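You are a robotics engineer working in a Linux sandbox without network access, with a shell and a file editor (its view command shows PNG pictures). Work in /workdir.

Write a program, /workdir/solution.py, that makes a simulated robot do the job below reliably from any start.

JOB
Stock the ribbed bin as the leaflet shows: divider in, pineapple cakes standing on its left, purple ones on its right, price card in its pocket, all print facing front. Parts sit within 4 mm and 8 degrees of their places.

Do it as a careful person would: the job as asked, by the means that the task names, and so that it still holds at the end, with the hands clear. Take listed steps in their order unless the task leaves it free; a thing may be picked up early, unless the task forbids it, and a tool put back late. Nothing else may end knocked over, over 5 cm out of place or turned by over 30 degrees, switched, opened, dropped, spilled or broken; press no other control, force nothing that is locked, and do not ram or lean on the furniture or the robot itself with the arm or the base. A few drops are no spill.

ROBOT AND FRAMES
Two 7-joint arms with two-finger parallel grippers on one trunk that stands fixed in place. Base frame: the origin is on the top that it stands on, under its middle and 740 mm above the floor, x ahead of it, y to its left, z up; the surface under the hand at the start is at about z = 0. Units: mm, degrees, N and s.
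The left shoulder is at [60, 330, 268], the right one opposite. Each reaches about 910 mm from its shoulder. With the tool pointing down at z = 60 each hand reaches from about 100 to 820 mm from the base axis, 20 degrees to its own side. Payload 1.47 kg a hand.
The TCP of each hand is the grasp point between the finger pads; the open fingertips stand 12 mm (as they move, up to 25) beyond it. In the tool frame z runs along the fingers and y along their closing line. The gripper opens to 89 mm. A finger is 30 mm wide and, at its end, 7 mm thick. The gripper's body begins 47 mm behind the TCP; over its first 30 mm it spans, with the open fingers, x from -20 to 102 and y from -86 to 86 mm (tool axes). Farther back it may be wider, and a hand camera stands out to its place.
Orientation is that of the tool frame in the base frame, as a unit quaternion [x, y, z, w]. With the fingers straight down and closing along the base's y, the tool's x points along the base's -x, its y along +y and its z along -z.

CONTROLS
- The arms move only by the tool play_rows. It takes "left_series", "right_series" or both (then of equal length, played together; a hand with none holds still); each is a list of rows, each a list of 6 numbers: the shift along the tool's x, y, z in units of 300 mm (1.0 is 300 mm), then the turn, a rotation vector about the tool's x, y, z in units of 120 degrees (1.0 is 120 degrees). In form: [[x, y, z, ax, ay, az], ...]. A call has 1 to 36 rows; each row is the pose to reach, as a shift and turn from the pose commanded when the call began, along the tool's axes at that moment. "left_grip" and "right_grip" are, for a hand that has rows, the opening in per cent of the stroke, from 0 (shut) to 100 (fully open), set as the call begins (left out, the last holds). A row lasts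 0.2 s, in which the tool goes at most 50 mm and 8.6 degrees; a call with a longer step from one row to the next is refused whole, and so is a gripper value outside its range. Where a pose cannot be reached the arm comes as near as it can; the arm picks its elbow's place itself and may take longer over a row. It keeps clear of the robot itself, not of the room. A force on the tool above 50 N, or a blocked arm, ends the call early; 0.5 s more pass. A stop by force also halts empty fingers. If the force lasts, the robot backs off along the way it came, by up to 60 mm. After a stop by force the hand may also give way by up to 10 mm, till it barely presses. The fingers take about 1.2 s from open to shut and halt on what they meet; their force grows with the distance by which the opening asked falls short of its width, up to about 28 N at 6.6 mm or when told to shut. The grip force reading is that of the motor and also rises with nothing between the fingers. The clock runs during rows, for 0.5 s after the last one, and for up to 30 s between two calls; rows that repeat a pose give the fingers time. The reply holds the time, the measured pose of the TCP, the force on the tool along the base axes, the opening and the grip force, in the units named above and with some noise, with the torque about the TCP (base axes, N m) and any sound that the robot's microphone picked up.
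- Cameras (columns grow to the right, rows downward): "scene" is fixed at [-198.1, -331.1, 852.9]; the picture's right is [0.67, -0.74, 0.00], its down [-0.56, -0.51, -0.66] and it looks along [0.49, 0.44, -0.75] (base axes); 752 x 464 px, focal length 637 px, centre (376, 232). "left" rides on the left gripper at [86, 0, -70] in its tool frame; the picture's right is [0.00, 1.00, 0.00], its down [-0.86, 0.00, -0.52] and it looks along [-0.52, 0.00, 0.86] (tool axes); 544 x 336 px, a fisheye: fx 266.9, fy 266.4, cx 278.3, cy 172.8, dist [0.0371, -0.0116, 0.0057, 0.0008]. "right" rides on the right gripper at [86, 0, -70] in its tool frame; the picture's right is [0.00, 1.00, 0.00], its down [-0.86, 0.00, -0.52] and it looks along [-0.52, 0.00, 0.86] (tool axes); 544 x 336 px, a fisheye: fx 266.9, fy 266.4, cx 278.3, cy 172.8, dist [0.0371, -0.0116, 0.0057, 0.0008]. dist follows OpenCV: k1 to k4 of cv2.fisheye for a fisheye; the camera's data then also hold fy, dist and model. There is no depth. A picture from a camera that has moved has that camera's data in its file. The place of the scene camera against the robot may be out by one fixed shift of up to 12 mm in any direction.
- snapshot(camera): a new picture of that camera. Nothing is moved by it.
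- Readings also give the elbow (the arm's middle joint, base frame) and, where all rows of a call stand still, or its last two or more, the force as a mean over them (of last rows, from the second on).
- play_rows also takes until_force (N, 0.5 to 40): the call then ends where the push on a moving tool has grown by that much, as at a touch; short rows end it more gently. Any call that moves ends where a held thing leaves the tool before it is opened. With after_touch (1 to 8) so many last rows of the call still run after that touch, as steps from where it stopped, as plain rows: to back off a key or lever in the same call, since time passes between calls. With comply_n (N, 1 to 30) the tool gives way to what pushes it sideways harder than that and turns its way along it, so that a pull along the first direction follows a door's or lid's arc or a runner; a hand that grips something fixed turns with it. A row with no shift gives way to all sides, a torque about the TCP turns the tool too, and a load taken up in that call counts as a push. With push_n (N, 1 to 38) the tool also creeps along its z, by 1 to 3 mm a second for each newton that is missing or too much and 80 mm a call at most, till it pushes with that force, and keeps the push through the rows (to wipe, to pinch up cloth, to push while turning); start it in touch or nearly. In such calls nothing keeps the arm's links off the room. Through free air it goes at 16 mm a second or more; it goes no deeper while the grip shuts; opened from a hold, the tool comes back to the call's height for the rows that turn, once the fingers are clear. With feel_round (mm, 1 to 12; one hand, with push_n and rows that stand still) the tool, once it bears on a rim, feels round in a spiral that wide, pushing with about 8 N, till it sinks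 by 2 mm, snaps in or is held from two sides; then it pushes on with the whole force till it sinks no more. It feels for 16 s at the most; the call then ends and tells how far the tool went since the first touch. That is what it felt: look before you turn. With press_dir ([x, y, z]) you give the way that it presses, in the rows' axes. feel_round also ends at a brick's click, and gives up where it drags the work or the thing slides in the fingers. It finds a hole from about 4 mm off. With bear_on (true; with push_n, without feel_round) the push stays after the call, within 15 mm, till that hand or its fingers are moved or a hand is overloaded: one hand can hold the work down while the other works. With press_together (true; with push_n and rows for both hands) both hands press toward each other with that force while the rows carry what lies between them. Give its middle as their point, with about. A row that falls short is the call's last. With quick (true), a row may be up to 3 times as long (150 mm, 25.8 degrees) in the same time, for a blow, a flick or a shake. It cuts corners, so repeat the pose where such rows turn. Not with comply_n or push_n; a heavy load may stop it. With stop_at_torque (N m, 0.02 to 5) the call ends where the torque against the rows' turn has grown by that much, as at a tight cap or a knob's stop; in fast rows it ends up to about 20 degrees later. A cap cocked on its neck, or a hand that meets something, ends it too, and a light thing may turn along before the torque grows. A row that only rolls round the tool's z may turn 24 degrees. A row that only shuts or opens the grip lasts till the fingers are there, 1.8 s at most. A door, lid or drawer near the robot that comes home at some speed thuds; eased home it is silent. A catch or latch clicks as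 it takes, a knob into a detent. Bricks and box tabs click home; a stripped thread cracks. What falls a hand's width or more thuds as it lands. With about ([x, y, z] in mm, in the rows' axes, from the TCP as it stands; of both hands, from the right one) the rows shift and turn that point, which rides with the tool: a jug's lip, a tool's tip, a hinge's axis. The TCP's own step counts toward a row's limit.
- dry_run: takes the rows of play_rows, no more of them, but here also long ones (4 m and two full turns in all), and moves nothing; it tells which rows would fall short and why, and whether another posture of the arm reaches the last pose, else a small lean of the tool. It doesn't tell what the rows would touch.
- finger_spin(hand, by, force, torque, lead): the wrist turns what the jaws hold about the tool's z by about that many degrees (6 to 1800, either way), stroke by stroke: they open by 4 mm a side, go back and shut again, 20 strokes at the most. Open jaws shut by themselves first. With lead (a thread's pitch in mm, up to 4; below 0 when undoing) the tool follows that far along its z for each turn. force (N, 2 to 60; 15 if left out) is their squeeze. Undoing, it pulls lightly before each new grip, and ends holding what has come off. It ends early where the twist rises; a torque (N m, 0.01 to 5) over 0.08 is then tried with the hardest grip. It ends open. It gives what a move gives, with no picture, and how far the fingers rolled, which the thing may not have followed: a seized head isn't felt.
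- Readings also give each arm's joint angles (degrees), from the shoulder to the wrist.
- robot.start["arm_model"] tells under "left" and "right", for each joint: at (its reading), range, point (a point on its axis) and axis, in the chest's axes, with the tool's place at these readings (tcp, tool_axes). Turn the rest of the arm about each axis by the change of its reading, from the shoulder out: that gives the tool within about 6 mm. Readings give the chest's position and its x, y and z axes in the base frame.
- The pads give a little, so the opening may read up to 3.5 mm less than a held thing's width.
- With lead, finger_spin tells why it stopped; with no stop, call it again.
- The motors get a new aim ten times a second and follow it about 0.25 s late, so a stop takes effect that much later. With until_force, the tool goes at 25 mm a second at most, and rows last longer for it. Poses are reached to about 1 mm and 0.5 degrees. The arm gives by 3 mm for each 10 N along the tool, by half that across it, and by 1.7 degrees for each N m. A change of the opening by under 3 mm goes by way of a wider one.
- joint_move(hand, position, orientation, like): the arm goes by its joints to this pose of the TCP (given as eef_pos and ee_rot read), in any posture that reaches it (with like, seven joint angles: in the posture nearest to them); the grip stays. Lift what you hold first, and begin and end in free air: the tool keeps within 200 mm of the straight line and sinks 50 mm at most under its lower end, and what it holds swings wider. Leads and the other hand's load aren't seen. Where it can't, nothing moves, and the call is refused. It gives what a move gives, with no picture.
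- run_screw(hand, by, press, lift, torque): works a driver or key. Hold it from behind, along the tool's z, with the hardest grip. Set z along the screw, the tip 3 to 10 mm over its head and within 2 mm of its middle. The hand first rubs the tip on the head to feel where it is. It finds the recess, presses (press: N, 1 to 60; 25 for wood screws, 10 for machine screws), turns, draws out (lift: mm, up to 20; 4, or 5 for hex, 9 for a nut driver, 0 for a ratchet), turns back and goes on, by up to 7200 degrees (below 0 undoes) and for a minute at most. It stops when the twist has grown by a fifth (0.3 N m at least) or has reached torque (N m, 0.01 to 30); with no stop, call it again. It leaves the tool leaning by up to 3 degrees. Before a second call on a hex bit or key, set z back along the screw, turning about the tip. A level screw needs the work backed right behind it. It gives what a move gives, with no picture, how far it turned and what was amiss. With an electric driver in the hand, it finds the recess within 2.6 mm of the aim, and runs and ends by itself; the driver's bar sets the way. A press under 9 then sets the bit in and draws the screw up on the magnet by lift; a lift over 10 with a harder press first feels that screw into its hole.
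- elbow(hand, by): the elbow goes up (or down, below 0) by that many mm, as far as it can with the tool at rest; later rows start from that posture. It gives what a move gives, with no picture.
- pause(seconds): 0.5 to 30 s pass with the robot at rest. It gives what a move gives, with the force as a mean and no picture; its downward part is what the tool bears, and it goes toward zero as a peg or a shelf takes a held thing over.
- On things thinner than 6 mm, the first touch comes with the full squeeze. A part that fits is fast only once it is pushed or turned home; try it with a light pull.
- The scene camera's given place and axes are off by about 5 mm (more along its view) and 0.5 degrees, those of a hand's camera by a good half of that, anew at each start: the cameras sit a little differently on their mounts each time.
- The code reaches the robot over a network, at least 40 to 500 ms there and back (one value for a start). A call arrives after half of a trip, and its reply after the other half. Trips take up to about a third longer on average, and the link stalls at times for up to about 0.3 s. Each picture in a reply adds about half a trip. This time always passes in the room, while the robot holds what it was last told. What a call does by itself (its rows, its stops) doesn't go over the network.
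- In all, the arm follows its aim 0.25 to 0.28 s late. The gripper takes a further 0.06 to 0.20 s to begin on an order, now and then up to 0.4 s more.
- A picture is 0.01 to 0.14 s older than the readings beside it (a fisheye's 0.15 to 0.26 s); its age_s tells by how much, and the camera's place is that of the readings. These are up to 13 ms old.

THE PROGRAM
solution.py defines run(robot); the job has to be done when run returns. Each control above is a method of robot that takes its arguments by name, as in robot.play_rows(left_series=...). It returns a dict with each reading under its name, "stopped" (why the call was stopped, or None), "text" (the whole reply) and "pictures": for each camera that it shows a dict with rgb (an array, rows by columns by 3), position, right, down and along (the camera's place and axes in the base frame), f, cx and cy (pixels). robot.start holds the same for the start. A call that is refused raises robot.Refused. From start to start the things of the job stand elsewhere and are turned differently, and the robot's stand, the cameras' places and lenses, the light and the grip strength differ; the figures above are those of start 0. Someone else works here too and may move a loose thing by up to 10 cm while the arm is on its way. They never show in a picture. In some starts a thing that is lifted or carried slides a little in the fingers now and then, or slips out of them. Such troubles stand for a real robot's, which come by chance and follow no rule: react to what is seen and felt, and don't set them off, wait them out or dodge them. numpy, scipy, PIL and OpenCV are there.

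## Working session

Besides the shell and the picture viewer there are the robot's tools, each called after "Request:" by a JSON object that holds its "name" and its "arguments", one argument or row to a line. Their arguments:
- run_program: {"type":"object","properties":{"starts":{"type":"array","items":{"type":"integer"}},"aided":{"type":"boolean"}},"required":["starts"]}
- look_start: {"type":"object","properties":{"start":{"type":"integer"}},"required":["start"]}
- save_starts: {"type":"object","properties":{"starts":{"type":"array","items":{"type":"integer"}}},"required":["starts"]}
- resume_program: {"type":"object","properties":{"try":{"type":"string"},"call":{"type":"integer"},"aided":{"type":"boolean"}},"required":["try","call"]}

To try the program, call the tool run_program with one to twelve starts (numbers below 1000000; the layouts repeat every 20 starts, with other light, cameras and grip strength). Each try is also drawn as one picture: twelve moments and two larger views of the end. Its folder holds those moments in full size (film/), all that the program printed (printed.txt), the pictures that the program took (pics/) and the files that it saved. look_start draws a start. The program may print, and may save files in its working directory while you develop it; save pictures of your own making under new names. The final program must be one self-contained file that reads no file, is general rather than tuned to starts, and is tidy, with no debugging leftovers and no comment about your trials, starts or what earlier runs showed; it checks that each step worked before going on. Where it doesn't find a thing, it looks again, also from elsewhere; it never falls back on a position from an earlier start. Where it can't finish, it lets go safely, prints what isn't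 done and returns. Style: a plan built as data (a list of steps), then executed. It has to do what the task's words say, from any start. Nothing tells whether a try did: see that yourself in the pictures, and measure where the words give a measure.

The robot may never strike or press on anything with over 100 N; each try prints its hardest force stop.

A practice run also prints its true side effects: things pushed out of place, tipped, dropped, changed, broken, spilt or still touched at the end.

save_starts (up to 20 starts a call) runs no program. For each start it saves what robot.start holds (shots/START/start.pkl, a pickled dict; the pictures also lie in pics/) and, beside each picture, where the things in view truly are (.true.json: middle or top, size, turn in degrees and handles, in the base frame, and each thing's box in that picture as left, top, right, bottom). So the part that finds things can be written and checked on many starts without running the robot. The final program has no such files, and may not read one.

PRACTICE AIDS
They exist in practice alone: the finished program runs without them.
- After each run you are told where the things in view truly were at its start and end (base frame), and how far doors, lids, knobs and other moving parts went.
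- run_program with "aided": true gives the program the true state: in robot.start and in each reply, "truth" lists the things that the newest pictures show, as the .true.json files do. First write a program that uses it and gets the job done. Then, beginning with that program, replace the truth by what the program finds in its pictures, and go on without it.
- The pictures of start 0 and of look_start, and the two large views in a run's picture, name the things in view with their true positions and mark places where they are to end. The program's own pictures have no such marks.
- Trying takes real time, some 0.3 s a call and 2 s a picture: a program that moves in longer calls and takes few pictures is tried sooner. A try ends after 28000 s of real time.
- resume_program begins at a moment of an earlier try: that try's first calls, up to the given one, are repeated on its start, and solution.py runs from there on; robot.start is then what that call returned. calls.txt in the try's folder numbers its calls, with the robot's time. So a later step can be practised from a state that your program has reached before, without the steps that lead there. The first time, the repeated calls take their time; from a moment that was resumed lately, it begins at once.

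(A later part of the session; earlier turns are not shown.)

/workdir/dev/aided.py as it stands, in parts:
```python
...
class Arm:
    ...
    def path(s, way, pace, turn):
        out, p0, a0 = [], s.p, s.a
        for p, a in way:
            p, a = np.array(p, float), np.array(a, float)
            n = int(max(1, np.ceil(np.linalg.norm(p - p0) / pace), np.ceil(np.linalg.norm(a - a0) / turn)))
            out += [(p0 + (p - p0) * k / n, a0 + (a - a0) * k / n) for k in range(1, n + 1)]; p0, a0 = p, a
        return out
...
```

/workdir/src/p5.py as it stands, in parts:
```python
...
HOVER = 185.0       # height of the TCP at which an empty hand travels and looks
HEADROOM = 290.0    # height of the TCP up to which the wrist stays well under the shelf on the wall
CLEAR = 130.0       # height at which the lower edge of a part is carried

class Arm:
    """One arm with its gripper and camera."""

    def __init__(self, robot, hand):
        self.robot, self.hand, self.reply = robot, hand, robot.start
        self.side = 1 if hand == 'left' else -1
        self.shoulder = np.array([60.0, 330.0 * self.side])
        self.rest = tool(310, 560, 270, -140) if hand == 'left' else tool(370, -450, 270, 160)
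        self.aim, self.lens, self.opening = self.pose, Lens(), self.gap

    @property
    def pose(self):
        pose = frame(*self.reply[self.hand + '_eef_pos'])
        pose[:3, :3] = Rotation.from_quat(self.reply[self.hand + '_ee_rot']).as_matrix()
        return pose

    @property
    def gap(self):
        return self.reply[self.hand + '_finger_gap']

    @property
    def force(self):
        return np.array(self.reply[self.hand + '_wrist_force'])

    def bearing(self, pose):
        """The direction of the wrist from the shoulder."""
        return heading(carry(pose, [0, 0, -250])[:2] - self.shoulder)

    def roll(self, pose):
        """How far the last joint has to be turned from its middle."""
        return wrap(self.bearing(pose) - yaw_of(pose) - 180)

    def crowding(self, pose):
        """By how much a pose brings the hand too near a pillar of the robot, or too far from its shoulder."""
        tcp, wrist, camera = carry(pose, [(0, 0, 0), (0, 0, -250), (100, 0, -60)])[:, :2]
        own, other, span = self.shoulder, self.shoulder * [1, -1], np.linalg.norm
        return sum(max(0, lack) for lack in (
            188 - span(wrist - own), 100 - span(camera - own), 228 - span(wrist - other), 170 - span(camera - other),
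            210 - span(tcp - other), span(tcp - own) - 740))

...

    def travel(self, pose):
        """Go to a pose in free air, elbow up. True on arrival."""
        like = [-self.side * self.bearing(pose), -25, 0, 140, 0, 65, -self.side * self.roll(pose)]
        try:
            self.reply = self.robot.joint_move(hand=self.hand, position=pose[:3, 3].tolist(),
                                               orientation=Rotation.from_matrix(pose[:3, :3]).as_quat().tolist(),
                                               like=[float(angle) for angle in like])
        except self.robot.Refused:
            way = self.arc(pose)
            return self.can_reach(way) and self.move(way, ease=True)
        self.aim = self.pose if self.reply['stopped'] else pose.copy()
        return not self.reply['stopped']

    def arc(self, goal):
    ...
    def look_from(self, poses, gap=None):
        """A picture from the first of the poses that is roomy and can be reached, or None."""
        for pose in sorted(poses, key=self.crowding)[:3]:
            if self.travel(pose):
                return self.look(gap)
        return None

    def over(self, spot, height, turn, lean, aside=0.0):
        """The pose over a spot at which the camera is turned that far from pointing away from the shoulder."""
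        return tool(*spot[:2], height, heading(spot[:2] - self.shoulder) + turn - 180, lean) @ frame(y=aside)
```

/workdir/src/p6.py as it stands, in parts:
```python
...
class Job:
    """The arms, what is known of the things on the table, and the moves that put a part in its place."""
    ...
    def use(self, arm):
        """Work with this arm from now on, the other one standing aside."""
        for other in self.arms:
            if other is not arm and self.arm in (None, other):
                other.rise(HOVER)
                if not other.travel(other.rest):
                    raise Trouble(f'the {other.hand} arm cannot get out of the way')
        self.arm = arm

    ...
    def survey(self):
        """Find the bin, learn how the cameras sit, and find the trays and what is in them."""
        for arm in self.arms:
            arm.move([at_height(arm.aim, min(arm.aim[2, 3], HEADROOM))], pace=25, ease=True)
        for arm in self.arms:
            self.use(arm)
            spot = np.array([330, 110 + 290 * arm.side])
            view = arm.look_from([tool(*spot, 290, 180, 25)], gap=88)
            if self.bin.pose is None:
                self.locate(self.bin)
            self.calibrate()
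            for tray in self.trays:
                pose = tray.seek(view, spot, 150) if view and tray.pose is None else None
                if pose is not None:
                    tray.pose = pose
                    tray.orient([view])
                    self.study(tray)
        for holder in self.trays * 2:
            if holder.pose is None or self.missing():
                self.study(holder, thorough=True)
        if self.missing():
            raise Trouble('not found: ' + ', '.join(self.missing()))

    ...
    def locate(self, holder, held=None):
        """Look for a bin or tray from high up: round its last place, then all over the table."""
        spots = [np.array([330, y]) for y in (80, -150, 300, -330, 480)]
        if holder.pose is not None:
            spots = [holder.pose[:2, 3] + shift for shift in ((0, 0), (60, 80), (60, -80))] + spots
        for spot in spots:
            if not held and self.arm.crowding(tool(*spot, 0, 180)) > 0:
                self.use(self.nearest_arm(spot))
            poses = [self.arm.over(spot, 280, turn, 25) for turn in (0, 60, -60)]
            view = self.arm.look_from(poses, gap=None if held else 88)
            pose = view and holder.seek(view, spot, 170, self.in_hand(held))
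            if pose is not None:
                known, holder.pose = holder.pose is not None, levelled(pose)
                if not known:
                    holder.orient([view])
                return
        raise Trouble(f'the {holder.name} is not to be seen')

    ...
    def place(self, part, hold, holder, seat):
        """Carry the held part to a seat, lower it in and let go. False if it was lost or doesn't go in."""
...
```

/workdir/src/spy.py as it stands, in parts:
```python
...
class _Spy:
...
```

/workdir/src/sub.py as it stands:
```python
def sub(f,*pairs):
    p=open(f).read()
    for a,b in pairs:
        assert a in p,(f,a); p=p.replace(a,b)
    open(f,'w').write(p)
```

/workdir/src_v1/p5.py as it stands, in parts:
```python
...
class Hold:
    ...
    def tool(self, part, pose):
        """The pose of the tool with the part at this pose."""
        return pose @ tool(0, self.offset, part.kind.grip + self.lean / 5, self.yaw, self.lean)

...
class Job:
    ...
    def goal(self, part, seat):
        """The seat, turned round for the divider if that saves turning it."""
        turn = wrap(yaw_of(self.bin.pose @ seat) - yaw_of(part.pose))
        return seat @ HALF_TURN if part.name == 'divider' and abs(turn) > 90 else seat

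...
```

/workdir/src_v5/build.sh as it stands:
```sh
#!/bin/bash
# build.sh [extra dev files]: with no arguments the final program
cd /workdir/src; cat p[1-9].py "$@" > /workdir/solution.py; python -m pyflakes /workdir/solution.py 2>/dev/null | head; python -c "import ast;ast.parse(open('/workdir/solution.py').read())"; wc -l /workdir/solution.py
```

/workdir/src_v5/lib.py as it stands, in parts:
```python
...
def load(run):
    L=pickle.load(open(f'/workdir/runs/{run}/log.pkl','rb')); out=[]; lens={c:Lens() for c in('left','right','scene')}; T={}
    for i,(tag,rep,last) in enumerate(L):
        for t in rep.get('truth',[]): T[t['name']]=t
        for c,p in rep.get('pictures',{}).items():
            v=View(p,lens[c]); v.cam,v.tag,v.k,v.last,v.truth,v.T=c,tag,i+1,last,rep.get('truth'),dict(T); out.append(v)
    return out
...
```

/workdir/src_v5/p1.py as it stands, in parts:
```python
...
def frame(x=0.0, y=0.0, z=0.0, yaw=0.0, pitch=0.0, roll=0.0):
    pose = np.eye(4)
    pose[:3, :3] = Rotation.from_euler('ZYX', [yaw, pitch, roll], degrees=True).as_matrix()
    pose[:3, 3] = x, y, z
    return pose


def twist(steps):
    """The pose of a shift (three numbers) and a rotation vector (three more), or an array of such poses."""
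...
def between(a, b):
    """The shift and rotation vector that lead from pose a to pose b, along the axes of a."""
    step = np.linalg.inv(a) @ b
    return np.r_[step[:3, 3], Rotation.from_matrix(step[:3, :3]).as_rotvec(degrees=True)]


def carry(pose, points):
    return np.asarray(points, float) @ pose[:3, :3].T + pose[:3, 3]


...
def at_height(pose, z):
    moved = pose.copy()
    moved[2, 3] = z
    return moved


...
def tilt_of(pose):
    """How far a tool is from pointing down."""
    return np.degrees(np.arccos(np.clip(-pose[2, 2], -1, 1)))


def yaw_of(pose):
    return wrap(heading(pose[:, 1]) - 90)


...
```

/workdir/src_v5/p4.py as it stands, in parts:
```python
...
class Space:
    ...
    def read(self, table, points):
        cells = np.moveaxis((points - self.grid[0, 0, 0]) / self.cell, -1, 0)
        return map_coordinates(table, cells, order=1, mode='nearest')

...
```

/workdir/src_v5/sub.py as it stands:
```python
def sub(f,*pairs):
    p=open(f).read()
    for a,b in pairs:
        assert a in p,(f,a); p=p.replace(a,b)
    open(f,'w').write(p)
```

```bash
cd /workdir/src; cat > /tmp/e.py <<'E'
exec(open('/workdir/src/sub.py').read())
sub('p5.py',
('''HEADROOM = 290.0    # height of the TCP up to which the wrist stays well under the shelf on the wall
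''','''HIGH = 280.0        # height of the TCP at which the hand clears the leaflet and the wrist the shelf above it
'''),
('''    def crowding(self, pose):''','''    def posture(self, pose):
        """About the joint angles at which the arm reaches a pose with its elbow up."""
        return np.array([-self.side * self.bearing(pose), -25, 0, 140, 0, 65, -self.side * self.roll(pose)])

    def tool_at(self, angles):
        """The pose of the tool at these joint angles."""
        model, pose = self.robot.start['arm_model'][self.hand], frame(*self.reply['chest position'])
        for point, axis, turn in zip(np.array(model['point']), np.array(model['axis']), angles - model['at']):
            pose = pose @ twist([*point, *axis * turn]) @ frame(*-point)
        return pose @ np.vstack([np.transpose([*model['tool_axes'], model['tcp']]), [0, 0, 0, 1]])

    def crowding(self, pose):'''),
('''    def travel(self, pose):
        """Go to a pose in free air, elbow up. True on arrival."""
        like = [-self.side * self.bearing(pose), -25, 0, 140, 0, 65, -self.side * self.roll(pose)]
        try:
''','''    def unfold(self, goal):
        """Bring the elbow up on the way to a pose. In one move that would swing the wrist up into the shelf."""
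        self.move([at_height(self.aim, min(self.aim[2, 3], HIGH))], pace=25, ease=True)
        now = np.array(self.reply[self.hand + '_joint angles'])
        count = 1 + int(abs(now - self.posture(self.aim))[:5:2].max() / 25)
        for angles, spot in zip(np.linspace(now, self.posture(goal), count + 1)[1:-1],
                                np.linspace(self.aim[:3, 3], goal[:3, 3], count + 1)[1:-1]):
            self.travel(tool(*spot, yaw_of(self.tool_at(angles))), angles)

    def travel(self, pose, like=None):
        """Go to a pose in free air, elbow up unless the joint angles are given. True on arrival."""
        like, height = self.posture(pose) if like is None else like, self.aim[2, 3]
        try:
'''),
('''like=[float(angle) for angle in like])''','''like=like.tolist())'''),
('''        self.aim = self.pose if self.reply['stopped'] else pose.copy()
        return not self.reply['stopped']
''','''        stopped = self.reply['stopped'] or ''
        self.aim = self.pose if stopped else pose.copy()
        if 'blocked' in stopped:
            self.move([at_height(self.aim, min(height, HIGH))], pace=15, ease=True)
        return not stopped
'''))
E
python /tmp/e.py; grep -n HEADROOM p*.py; cat > unfold.py <<'E'
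exec(open('/workdir/src/lib2.py').read())
S=pickle.load(open('/workdir/dev/starts.pkl','rb'))
class Fake:
    class Refused(Exception): pass
    def __init__(s,r): s.start=r; s.path={}
def ik(arm,pose,like,q0):
    m=arm.robot.start['arm_model'][arm.hand]; lo,hi=np.array(m['range']).T
    return least_squares(lambda q:np.r_[between(pose,arm.tool_at(q))*[1,1,1,5,5,5],(q-like)*.03],np.clip(q0,lo+1,hi-1),bounds=(lo,hi),xtol=1e-3,ftol=1e-3).x
def sim(r,hand,goal,steps):
    arm=Arm(Fake(r),hand); arm.reply=dict(r); key=hand+'_joint angles'; path=[]
    def go(pose,like):
        q0=np.array(arm.reply[key]); q=ik(arm,pose,like,like); arm.reply[key]=q; arm.aim=pose
        path.extend(arm.tool_at(a) for a in np.linspace(q0,q,9))
    def move(way,**k): go(way[-1],np.array(arm.reply[key])); path.clear()
    arm.move=move; n=[0]
    def travel(pose,like=None): n[0]+=1; go(pose,arm.posture(pose) if like is None else like)
    arm.travel=travel
    if steps: arm.unfold(goal)
    else: move([at_height(arm.aim,min(arm.aim[2,3],HIGH))])
    travel(goal)
    W=np.array([carry(P,[0,0,-250]) for P in path]); T=np.array([P[:3,3] for P in path])
    return round(W[:,2].max()),round(T[:,2].min()),round(T[:,0].max()-T[0,0]),round(max(map(tilt_of,path))),n[0]
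if __name__=='__main__':
  for hand in('left','right'):
    out=[]
    for n,r in S.items():
        arm=Arm(Fake(r),hand); goal=arm.rest if hand=='left' else tool(330,-180,HIGH,180,25)
        out.append((sim(r,hand,goal,False),sim(r,hand,goal,True),n))
    print(hand,'(wrist top, tcp low, x gain, tilt, moves) direct / stepped')
    for o in sorted(out,reverse=True)[:7]: print('  ',o)
    print('   worst stepped',sorted(out,key=lambda o:-o[1][0])[:3],'lowest',min(o[1][1] for o in out),'x gain',max(o[1][2] for o in out),Counter(o[1][4] for o in out))
E
time python unfold.py
```

```text
p6.py:70:            arm.move([at_height(arm.aim, min(arm.aim[2, 3], HEADROOM))], pace=25, ease=True)
left (wrist top, tcp low, x gain, tilt, moves) direct / stepped
   ((621, 270, 0, 11, 1), (536, 270, 0, 1, 4), 731)
   ((589, 263, 0, 9, 1), (521, 263, 0, 1, 5), 7)
   ((573, 270, 0, 5, 1), (535, 270, 0, 1, 3), 1001)
   ((573, 270, 0, 5, 1), (533, 270, 0, 0, 4), 1026)
   ((571, 270, 0, 5, 1), (535, 270, 0, 1, 3), 1027)
   ((570, 270, 0, 5, 1), (534, 270, 0, 1, 3), 1043)
   ((568, 270, 0, 5, 1), (534, 270, 0, 1, 3), 1056)
   worst stepped [((621, 270, 0, 11, 1), (536, 270, 0, 1, 4), 731), ((571, 270, 0, 5, 1), (535, 270, 0, 1, 3), 1027), ((573, 270, 0, 5, 1), (535, 270, 0, 1, 3), 1001)] lowest 107 x gain 237 Counter({2: 60, 1: 49, 3: 34, 4: 3, 5: 2, 6: 1})
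right (wrist top, tcp low, x gain, tilt, moves) direct / stepped
   ((602, 280, 0, 25, 1), (537, 280, 0, 25, 5), 700)
   ((571, 280, 0, 25, 1), (571, 280, 0, 25, 1), 1)
   ((566, 280, 0, 25, 1), (566, 280, 0, 25, 1), 1016)
   ((566, 269, 0, 25, 1), (566, 269, 0, 25, 1), 517)
   ((566, 263, 0, 25, 1), (566, 263, 0, 25, 1), 1029)
   ((565, 280, 0, 25, 1), (565, 280, 0, 25, 1), 709)
   ((565, 269, 0, 25, 1), (565, 269, 0, 25, 1), 1014)
   worst stepped [((571, 280, 0, 25, 1), (571, 280, 0, 25, 1), 1), ((566, 263, 0, 25, 1), (566, 263, 0, 25, 1), 1029), ((566, 280, 0, 25, 1), (566, 280, 0, 25, 1), 1016)] lowest 240 x gain 16 Counter({1: 116, 2: 20, 3: 11, 4: 1, 5: 1})
real	0m44.656s
user	0m44.428s
sys	0m0.153s
```

```bash
cd /workdir/src; cat > /tmp/a.py <<'E'
__name__='x'
exec(open('/workdir/src/unfold.py').read())
for n in (1000,1010,7,716,731):
    r=S[n]; arm=Arm(Fake(r),'left'); print(n,sim(r,'left',arm.rest,False),sim(r,'left',arm.rest,True))
    now=np.array(r['left_joint angles'])
    if n in(1000,1010):
      for a in np.linspace(now,arm.posture(arm.rest),7):
        P=arm.tool_at(a); print('   ',a.round(),P[:3,3].round(),round(yaw_of(P)),round(tilt_of(P)))
E
python /tmp/a.py
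```

```text
Traceback (most recent call last):
  File "/tmp/a.py", line 2, in <module>
    exec(open('/workdir/src/unfold.py').read())
    ~~~~^^^^^^^^^^^^^^^^^^^^^^^^^^^^^^^^^^^^^^^
  File "<string>", line 1, in <module>
  File "<string>", line 2, in <module>
  File "<string>", line 9, in <module>
AttributeError: 'NoneType' object has no attribute '__dict__'. Did you mean: '__dir__'?
```

```bash
cd /workdir/src; sed -i "s/^if __name__=='__main__':/if 'SKIP' not in globals():/" unfold.py; sed -i "s/^__name__='x'/SKIP=1/" /tmp/a.py; python /tmp/a.py
```

```text
1000 (530, 131, 0, 33, 1) (530, 147, 0, 28, 5)
    [ -92.   49.  114.  116.  -44.   90. -147.] [481. 354. 285.] 0 0
    [ -84.   37.   95.  120.  -36.   86. -123.] [451. 356. 184.] 28 16
    [-75.  24.  76. 124. -29.  82. -99.] [410. 394. 129.] 62 28
    [-67.  12.  57. 128. -22.  77. -75.] [374. 447. 117.] 106 32
    [-59.  -0.  38. 132. -14.  73. -51.] [347. 497. 141.] 146 28
    [-51. -13.  19. 136.  -7.  69. -27.] [328. 536. 184.] -178 17
    [-43. -25.   0. 140.   0.  65.  -3.] [312. 562. 234.] -140 0
1010 (530, 98, 0, 52, 1) (530, 107, 0, 44, 6)
    [ -72.   79.  139.  110.  -56.  130. -125.] [412. 368. 367.] 0 0
    [ -67.   62.  116.  115.  -47.  119. -105.] [401. 292. 269.] 14 21
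    [-62.  45.  93. 120. -38. 108. -84.] [370. 295. 179.] 42 38
    [-57.  27.  70. 125. -28.  97. -64.] [341. 349. 129.] 93 47
    [-52.  10.  46. 130. -19.  87. -43.] [326. 421. 126.] 140 43
    [-48.  -8.  23. 135.  -9.  76. -23.] [322. 495. 164.] 178 26
    [-43. -25.   0. 140.   0.  65.  -3.] [312. 562. 234.] -140 0
7 (589, 263, 0, 9, 1) (521, 263, 0, 1, 5)
716 (538, 265, 0, 6, 1) (522, 265, 0, 0, 4)
731 (621, 270, 0, 11, 1) (536, 270, 0, 1, 4)
```

```bash
cd /workdir/src; cat > /tmp/e.py <<'E'
exec(open('/workdir/src/sub.py').read())
s=open('p5.py').read(); a=s.index('    def unfold'); b=s.index('    def travel')
s=s[:a]+'''    def unfold(self, goal):
        """Bring the elbow up on the way to a pose, in level steps: one move may swing the wrist up into the shelf."""
        self.move([at_height(self.aim, min(self.aim[2, 3], HIGH))], pace=25, ease=True)
        now, (ahead, _, height) = np.array(self.reply[self.hand + '_joint angles']), self.aim[:3, 3]

        def stray(angles, wish):
            pose = self.tool_at(angles)
            return np.r_[pose[2, 3] - height, 250 * pose[:2, 2], max(pose[0, 3] - ahead, 0), (angles - wish) / 10]

        count = 1 + int(abs(now - self.posture(self.aim))[:5:2].max() / 20)
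        for wish in np.linspace(now, self.posture(goal), count + 1)[1:-1]:
            angles = least_squares(stray, wish, args=(wish,)).x
            self.travel(self.tool_at(angles), angles)

'''+s[b:]
open('p5.py','w').write(s)
sub('p6.py',
('''        for arm in self.arms:
            arm.move([at_height(arm.aim, min(arm.aim[2, 3], HEADROOM))], pace=25, ease=True)
        for arm in self.arms:
            self.use(arm)
            spot = np.array([330, 110 + 290 * arm.side])
            view = arm.look_from([tool(*spot, 290, 180, 25)], gap=88)
''','''        for arm in reversed(self.arms):
            arm.unfold(arm.rest)
            arm.travel(arm.rest)
        for arm in self.arms:
            self.use(arm)
            spot = np.array([330, 110 + 290 * arm.side])
            view = arm.look_from([tool(*spot, 290, 180, 25)], gap=88)
'''),
('''if not other.travel(other.rest):''','''if not any(other.travel(other.rest) for _ in range(3)):'''),
('''self.arm.over(spot, 280, turn, 25)''','''self.arm.over(spot, HIGH, turn, 25)'''))
E
python /tmp/e.py; sed -i "s/goal=arm.rest if hand=='left' else tool(330,-180,HIGH,180,25)/goal=arm.rest/" unfold.py
sed -i 's/round(max(map(tilt_of,path))),n\[0\]/round(max(map(tilt_of,path))),n[0],round(T[:,1].min()),round(T[:,1].max())/' unfold.py
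cat >> unfold.py <<'E'
    print('   y range',min(o[1][5] for o in out),max(o[1][6] for o in out),[o for o in out if o[2] in(1000,1010,514,700)])
E
time python unfold.py | grep -v '^   (('
```

```text
left (wrist top, tcp low, x gain, tilt, moves) direct / stepped
   worst stepped [((621, 270, 0, 11, 1, 230, 560), (536, 270, 0, 1, 5, 230, 560), 731), ((571, 270, 0, 5, 1, 347, 560), (534, 270, 0, 0, 4, 347, 560), 1027), ((573, 270, 0, 5, 1, 326, 560), (534, 270, 0, 0, 4, 326, 560), 1001)] lowest 214 x gain 237 Counter({2: 56, 1: 36, 3: 34, 4: 18, 6: 2, 5: 2, 7: 1})
   y range 61 731 [((530, 131, 0, 33, 1, 354, 560), (530, 247, 55, 5, 6, 132, 590), 1000), ((530, 98, 0, 52, 1, 315, 560), (532, 214, 112, 10, 7, 61, 694), 1010), ((530, 270, 0, 0, 1, 546, 560), (530, 270, 0, 0, 1, 546, 560), 514), ((530, 270, 0, 1, 1, 467, 560), (530, 270, 0, 1, 1, 467, 560), 700)]
right (wrist top, tcp low, x gain, tilt, moves) direct / stepped
   worst stepped [((544, 270, 24, 3, 1, -450, 16), (544, 270, 24, 3, 1, -450, 16), 1016), ((543, 270, 38, 2, 1, -450, 30), (543, 270, 38, 2, 1, -450, 30), 1005), ((543, 270, 38, 2, 1, -450, 30), (543, 270, 38, 2, 1, -450, 30), 1001)] lowest 240 x gain 112 Counter({1: 111, 2: 24, 3: 8, 4: 4, 5: 1, 6: 1})
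   y range -450 82 [((531, 270, 48, 0, 1, -450, -49), (531, 270, 48, 0, 1, -450, -49), 1000), ((535, 270, 0, 6, 1, -450, -58), (528, 270, 1, 2, 2, -450, -58), 1010), ((530, 200, 15, 24, 1, -450, 33), (530, 270, 25, 2, 5, -450, 33), 514), ((618, 270, 21, 11, 1, -450, -14), (534, 270, 4, 0, 6, -450, -14), 700)]
real	0m36.702s
user	0m36.822s
sys	0m0.068s
```

```bash
cd /workdir/src; cat > /tmp/a.py <<'E'
SKIP=1
exec(open('/workdir/src/unfold.py').read())
rng=np.random.default_rng(0)
# synthetic odd starts: random self-motion of real starts
cases=[(n,h,S[n]) for n,h in ((1000,'left'),(1010,'left'),(731,'left'),(7,'left'),(700,'right'),(514,'right'),(1055,'right'))]
while len(cases)<47:
    n=int(rng.choice(list(S))); h=['left','right'][len(cases)%2]; r=dict(S[n]); arm=Arm(Fake(r),h)
    like=np.array([rng.uniform(-170,170),rng.uniform(-100,100),rng.uniform(-170,170),120,rng.uniform(-60,60),100,rng.uniform(-160,160)])
    q=ik(arm,arm.aim,like,like)
    if np.linalg.norm(between(arm.aim,arm.tool_at(q)))<1 and abs(q[4])<65 and 40<q[5]<140 and abs(q[1])<85 and abs(q[[0,2,6]]).max()<162: r[h+'_joint angles']=q; cases.append((n,h,r))
pickle.dump(cases,open('/workdir/dev/odd.pkl','wb'))
E
python /tmp/a.py; cat > /tmp/b.py <<'E'
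SKIP=1
exec(open('/workdir/src/unfold.py').read())
cases=pickle.load(open('/workdir/dev/odd.pkl','rb'))
def unfold(self, goal):
        self.move([at_height(self.aim, min(self.aim[2, 3], HIGH))], pace=25, ease=True)
        angles, goal = np.array(self.reply[self.hand + '_joint angles']), self.posture(goal)
        x, y, z = self.aim[:3, 3]
        def stray(angles, wish):
            pose = self.tool_at(angles)
            return np.r_[pose[2, 3] - z, 250 * pose[:2, 2], max(pose[0, 3] - max(x,420), 0), max(self.side*(y-pose[1,3])-SL,0), (angles - wish) / 10]
        for _ in range(14):
            if abs(angles - self.posture(self.aim))[2:5:2].max() < 20: break
            step = goal - angles
            wish = angles + step * min(30 / abs(step[:6]).max(), 1)
            angles = least_squares(stray, angles, args=(wish,)).x
            self.travel(self.tool_at(angles), angles)
Arm.unfold=unfold
for SL in (50,):
  for n,h,r in cases:
    arm=Arm(Fake(r),h); o=sim(r,h,arm.rest,True); print(n,h[0],np.round(r[h+'_joint angles']).astype(int).tolist(),np.round(r[h+'_eef_pos'][:2]),o, '<<<' if o[0]>550 or o[1]<220 else '')
E
time python /tmp/b.py
```

```text
1000 l [-92, 49, 114, 116, -44, 90, -147] [481. 354.] (531, 151, 0, 25, 15, 304, 560) <<<
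1010 l [-72, 79, 139, 110, -56, 130, -125] [411. 368.] (533, 114, 9, 34, 15, 318, 560) <<<
731 l [119, -69, -46, 110, -50, 119, -111] [402. 230.] (534, 270, 0, 1, 5, 230, 560) 
7 l [102, -36, -87, 105, -36, 80, -157] [553. 359.] (520, 263, 0, 0, 5, 359, 560) 
700 r [155, -37, -86, 82, -38, 99, -116] [463. -14.] (534, 270, 4, 0, 6, -450, -14) 
514 r [-12, 42, 90, 76, -43, 101, -112] [462.  33.] (530, 269, 14, 2, 4, -450, 33) 
1055 r [6, 21, 46, 91, -16, 74, -126] [459.  57.] (521, 256, 20, 4, 2, -450, 57) 
3 r [45, -8, -3, 111, 0, 76, -138] [390. -38.] (531, 270, 50, 0, 1, -450, -38) 
411 l [23, -24, -6, 124, -2, 80, -161] [403. 228.] (530, 270, 10, 0, 1, 228, 560) 
657 r [14, 8, 26, 92, -4, 81, -139] [463.  -8.] (533, 270, 30, 2, 2, -450, -8) 
1000 l [81, 56, -116, 115, 49, 95, 136] [481. 354.] (530, 266, 7, 3, 5, 354, 689) 
1018 r [-14, 15, 61, 98, -14, 75, -131] [463.   1.] (533, 269, 4, 3, 3, -450, 1) 
6 l [116, 21, -144, 123, 12, 75, 146] [423. 482.] (533, 270, 3, 2, 6, 482, 658) 
1039 r [-57, 61, 117, 116, -52, 99, -111] [ 437. -152.] (531, 169, 3, 23, 15, -450, -102) <<<
1004 l [123, 34, -149, 123, 16, 87, 148] [385. 413.] (531, 270, 38, 2, 6, 413, 674) 
411 r [-53, 48, 108, 113, -45, 87, -115] [ 450. -108.] (520, 256, 4, 2, 6, -450, -58) 
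708 l [-44, -21, 12, 126, 5, 74, 147] [387. 510.] (530, 270, 0, 0, 1, 511, 560) 
405 r [94, 23, -64, 92, 21, 78, -152] [462.  33.] (530, 270, 8, 1, 4, -450, 33) 
0 l [54, 28, -128, 117, 22, 82, 98] [248. 684.] (530, 270, 65, 2, 5, 560, 758) 
641 r [144, 24, -116, 110, 21, 81, -157] [389. -41.] (531, 270, 35, 1, 6, -450, 9) 
1036 l [-115, -77, 48, 117, 56, 119, 115] [417. 390.] (554, 270, 0, 3, 3, 390, 560) <<<
657 r [-3, 10, 46, 92, -7, 81, -136] [463.  -8.] (530, 270, 31, 3, 2, -450, -8) 
0 l [23, -46, -59, 115, -38, 92, 152] [248. 684.] (544, 270, 62, 1, 3, 560, 684) 
731 r [-73, 44, 127, 123, -34, 87, -115] [ 370. -127.] (530, 169, 61, 23, 15, -450, -77) <<<
318 l [-100, -64, 46, 127, 42, 104, 116] [360. 427.] (550, 270, 0, 2, 3, 427, 560) 
1011 r [124, -58, -54, 117, -45, 102, -103] [ 372. -124.] (534, 270, 4, 0, 5, -450, -124) 
413 l [-70, -69, 46, 113, 49, 117, 157] [359. 156.] (563, 270, 0, 4, 3, 156, 560) <<<
718 r [-24, 56, 121, 101, -49, 109, -86] [320.   6.] (535, 268, 108, 3, 6, -452, 51) 
410 l [-80, -15, 15, 126, 4, 69, 114] [245. 686.] (521, 267, 65, 1, 1, 560, 686) 
655 r [10, 13, 36, 91, -8, 78, -133] [462.  23.] (531, 270, 35, 3, 2, -450, 23) 
1052 l [-51, -46, 46, 131, 31, 86, 162] [386. 255.] (545, 270, 1, 2, 2, 255, 560) 
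703 r [20, 5, 18, 97, -1, 78, -142] [462. -28.] (536, 270, 24, 3, 1, -450, -28) 
1058 l [58, 72, -121, 122, 58, 105, 107] [422. 482.] (520, 249, 0, 2, 6, 482, 771) 
1019 r [-89, 39, 137, 124, -26, 87, -124] [ 360. -153.] (530, 155, 62, 25, 15, -450, -103) <<<
633 l [104, 64, -123, 115, 51, 105, 156] [425. 182.] (532, 267, 31, 2, 6, 182, 721) 
711 r [35, -18, 0, 115, 0, 83, -145] [ 376. -111.] (530, 270, 40, 0, 1, -450, -111) 
1018 l [74, -54, -56, 120, -43, 96, -152] [430. 408.] (536, 270, 0, 1, 4, 408, 560) 
1008 r [157, -25, -103, 94, -25, 81, -123] [463.   5.] (532, 270, 2, 0, 6, -450, 5) 
11 l [50, -27, -27, 126, -12, 78, -152] [404. 225.] (531, 270, 8, 0, 2, 225, 560) 
515 r [-16, 41, 98, 87, -41, 98, -102] [387.  57.] (534, 270, 44, 3, 5, -452, 57) 
405 l [-102, -44, 66, 121, 40, 82, 130] [455. 451.] (527, 261, 0, 2, 3, 451, 560) 
1011 r [50, -21, -14, 121, -5, 80, -142] [ 372. -124.] (530, 270, 39, 0, 1, -450, -124) 
624 l [-66, -31, 37, 125, 18, 81, 144] [399. 443.] (538, 270, 0, 1, 2, 443, 560) 
1015 r [161, -44, -83, 96, -44, 90, -99] [387.  60.] (534, 270, 36, 0, 6, -450, 60) 
1035 l [91, -84, -35, 114, -53, 134, -136] [348. 460.] (537, 270, 0, 1, 5, 451, 560) 
1007 r [-65, 25, 118, 112, -22, 82, -121] [388. -52.] (531, 270, 53, 2, 5, -450, -14) 
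3 l [6, -33, -57, 121, -27, 80, 139] [230. 693.] (539, 270, 80, 1, 3, 560, 693) 
real	0m14.066s
user	0m14.213s
sys	0m0.036s
```

```bash
cd /workdir/src; sed -i 's/for SL in (50,)/for SL in (2000,)/' /tmp/b.py; python /tmp/b.py | awk '/<<</ || NR<=2 || /^(1039|731|1019|718|411) r/'
```

```text
1000 l [-92, 49, 114, 116, -44, 90, -147] [481. 354.] (533, 270, 18, 2, 6, 97, 560) 
1010 l [-72, 79, 139, 110, -56, 130, -125] [411. 368.] (534, 270, 51, 3, 8, 5, 560) 
1039 r [-57, 61, 117, 116, -52, 99, -111] [ 437. -152.] (534, 270, 6, 2, 6, -450, -7) 
411 r [-53, 48, 108, 113, -45, 87, -115] [ 450. -108.] (520, 256, 13, 2, 5, -450, -27) 
1036 l [-115, -77, 48, 117, 56, 119, 115] [417. 390.] (554, 270, 0, 3, 3, 390, 560) <<<
731 r [-73, 44, 127, 123, -34, 87, -115] [ 370. -127.] (533, 270, 70, 2, 6, -450, -10) 
413 l [-70, -69, 46, 113, 49, 117, 157] [359. 156.] (563, 270, 0, 4, 3, 156, 560) <<<
718 r [-24, 56, 121, 101, -49, 109, -86] [320.   6.] (535, 268, 108, 3, 6, -452, 51) 
1019 r [-89, 39, 137, 124, -26, 87, -124] [ 360. -153.] (530, 270, 79, 2, 6, -450, -12) 
```

```bash
cd /workdir/src; cat > /tmp/e.py <<'E'
exec(open('/workdir/src/sub.py').read())
s=open('p5.py').read(); a=s.index('    def unfold'); b=s.index('    def travel')
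s=s[:a]+'''    def unfold(self):
        """Go to rest from any posture in level steps, since one long move could swing the wrist up into the shelf."""
        self.move([at_height(self.aim, min(self.aim[2, 3], HIGH))], pace=25, ease=True)
        ahead, height = max(self.aim[0, 3], 420), self.aim[2, 3]

        def stray(angles, wish):
            pose = self.tool_at(angles)
            return np.r_[pose[2, 3] - height, 250 * pose[:2, 2], max(pose[0, 3] - ahead, 0), (angles - wish) / 10]

        for _ in range(12):
            if self.splay() > 15:
                step = self.posture(self.rest) - self.angles
                wish = self.angles + step * min(30 / abs(step[:6]).max(), 1)
                angles = least_squares(stray, self.angles, args=(wish,)).x
                self.travel(self.tool_at(angles), angles)
        self.travel(self.rest)

'''+s[b:]
open('p5.py','w').write(s)
sub('p5.py',('''    def bearing(self, pose):''','''    @property
    def angles(self):
        return np.array(self.reply[self.hand + '_joint angles'])

    def splay(self):
        """How far the elbow is turned out of its upright place."""
        return abs(self.angles[[2, 4]]).max()

    def bearing(self, pose):'''))
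sub('p6.py',
('''        for arm in reversed(self.arms):
            arm.unfold(arm.rest)
            arm.travel(arm.rest)
''','''        for arm in sorted(self.arms, key=Arm.splay):
            arm.unfold()
'''),
('''tool(*spot, 290, 180, 25)''','''tool(*spot, 290, 180, 25)'''))
E
python /tmp/e.py; cat > /tmp/b.py <<'E'
SKIP=1
src=open('/workdir/src/unfold.py').read().replace('if steps: arm.unfold(goal)','arm.unfold()').replace('    else: move([at_height(arm.aim,min(arm.aim[2,3],HIGH))])\n    travel(goal)\n','').replace('round(T[:,0].max()-T[0,0])','round(max(carry(P,[(108,0,-100),(0,86,-60),(0,-86,-60)])[:,0].max() for P in path))')
exec(src)
tx=[285,385,385,335,375,335,378,385,385,335,285,285,335,385,285,335,385,385,385,335]
out=[]
for n,h,r in [(n,h,r) for n,r in S.items() for h in('left','right')]:
    o=sim(r,h,None,True); out.append((o[0],o[1],o[2]-tx[n%20],o[4],n,h))
for k,sg in ((0,-1),(1,1),(2,-1),(3,-1)): print(['wrist top','tcp low','hand x - tray x','moves'][k],sorted(out,key=lambda o:sg*o[k])[:3])
E
python /tmp/b.py
cat > opening.py <<'E'


def run(robot):
    spy = _Spy(robot); job = Job(spy)
    for arm in sorted(job.arms, key=Arm.splay): arm.unfold()
    for arm in job.arms:
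        job.use(arm); arm.look_from([tool(330, 110 + 290 * arm.side, 290, 180, 25)], gap=88)
    _pickle.dump(spy.log, open('log.pkl', 'wb')); print([a.angles.round().tolist() for a in job.arms])
E
./build.sh spy.py opening.py
```

```text
wrist top [(546, 270, 133, 2, 400, 'left'), (543, 270, 247, 1, 1005, 'right'), (543, 270, 197, 1, 1001, 'right')]
tcp low [(520, 240, 292, 2, 305, 'right'), (520, 256, 226, 3, 1055, 'right'), (520, 260, 135, 4, 1053, 'right')]
hand x - tray x [(527, 270, 339, 2, 1010, 'right'), (526, 269, 330, 2, 1014, 'right'), (527, 270, 317, 2, 1034, 'right')]
moves [(534, 270, 278, 8, 1010, 'left'), (533, 270, 299, 6, 1000, 'left'), (520, 263, 169, 6, 7, 'left')]
1726 /workdir/solution.py
```

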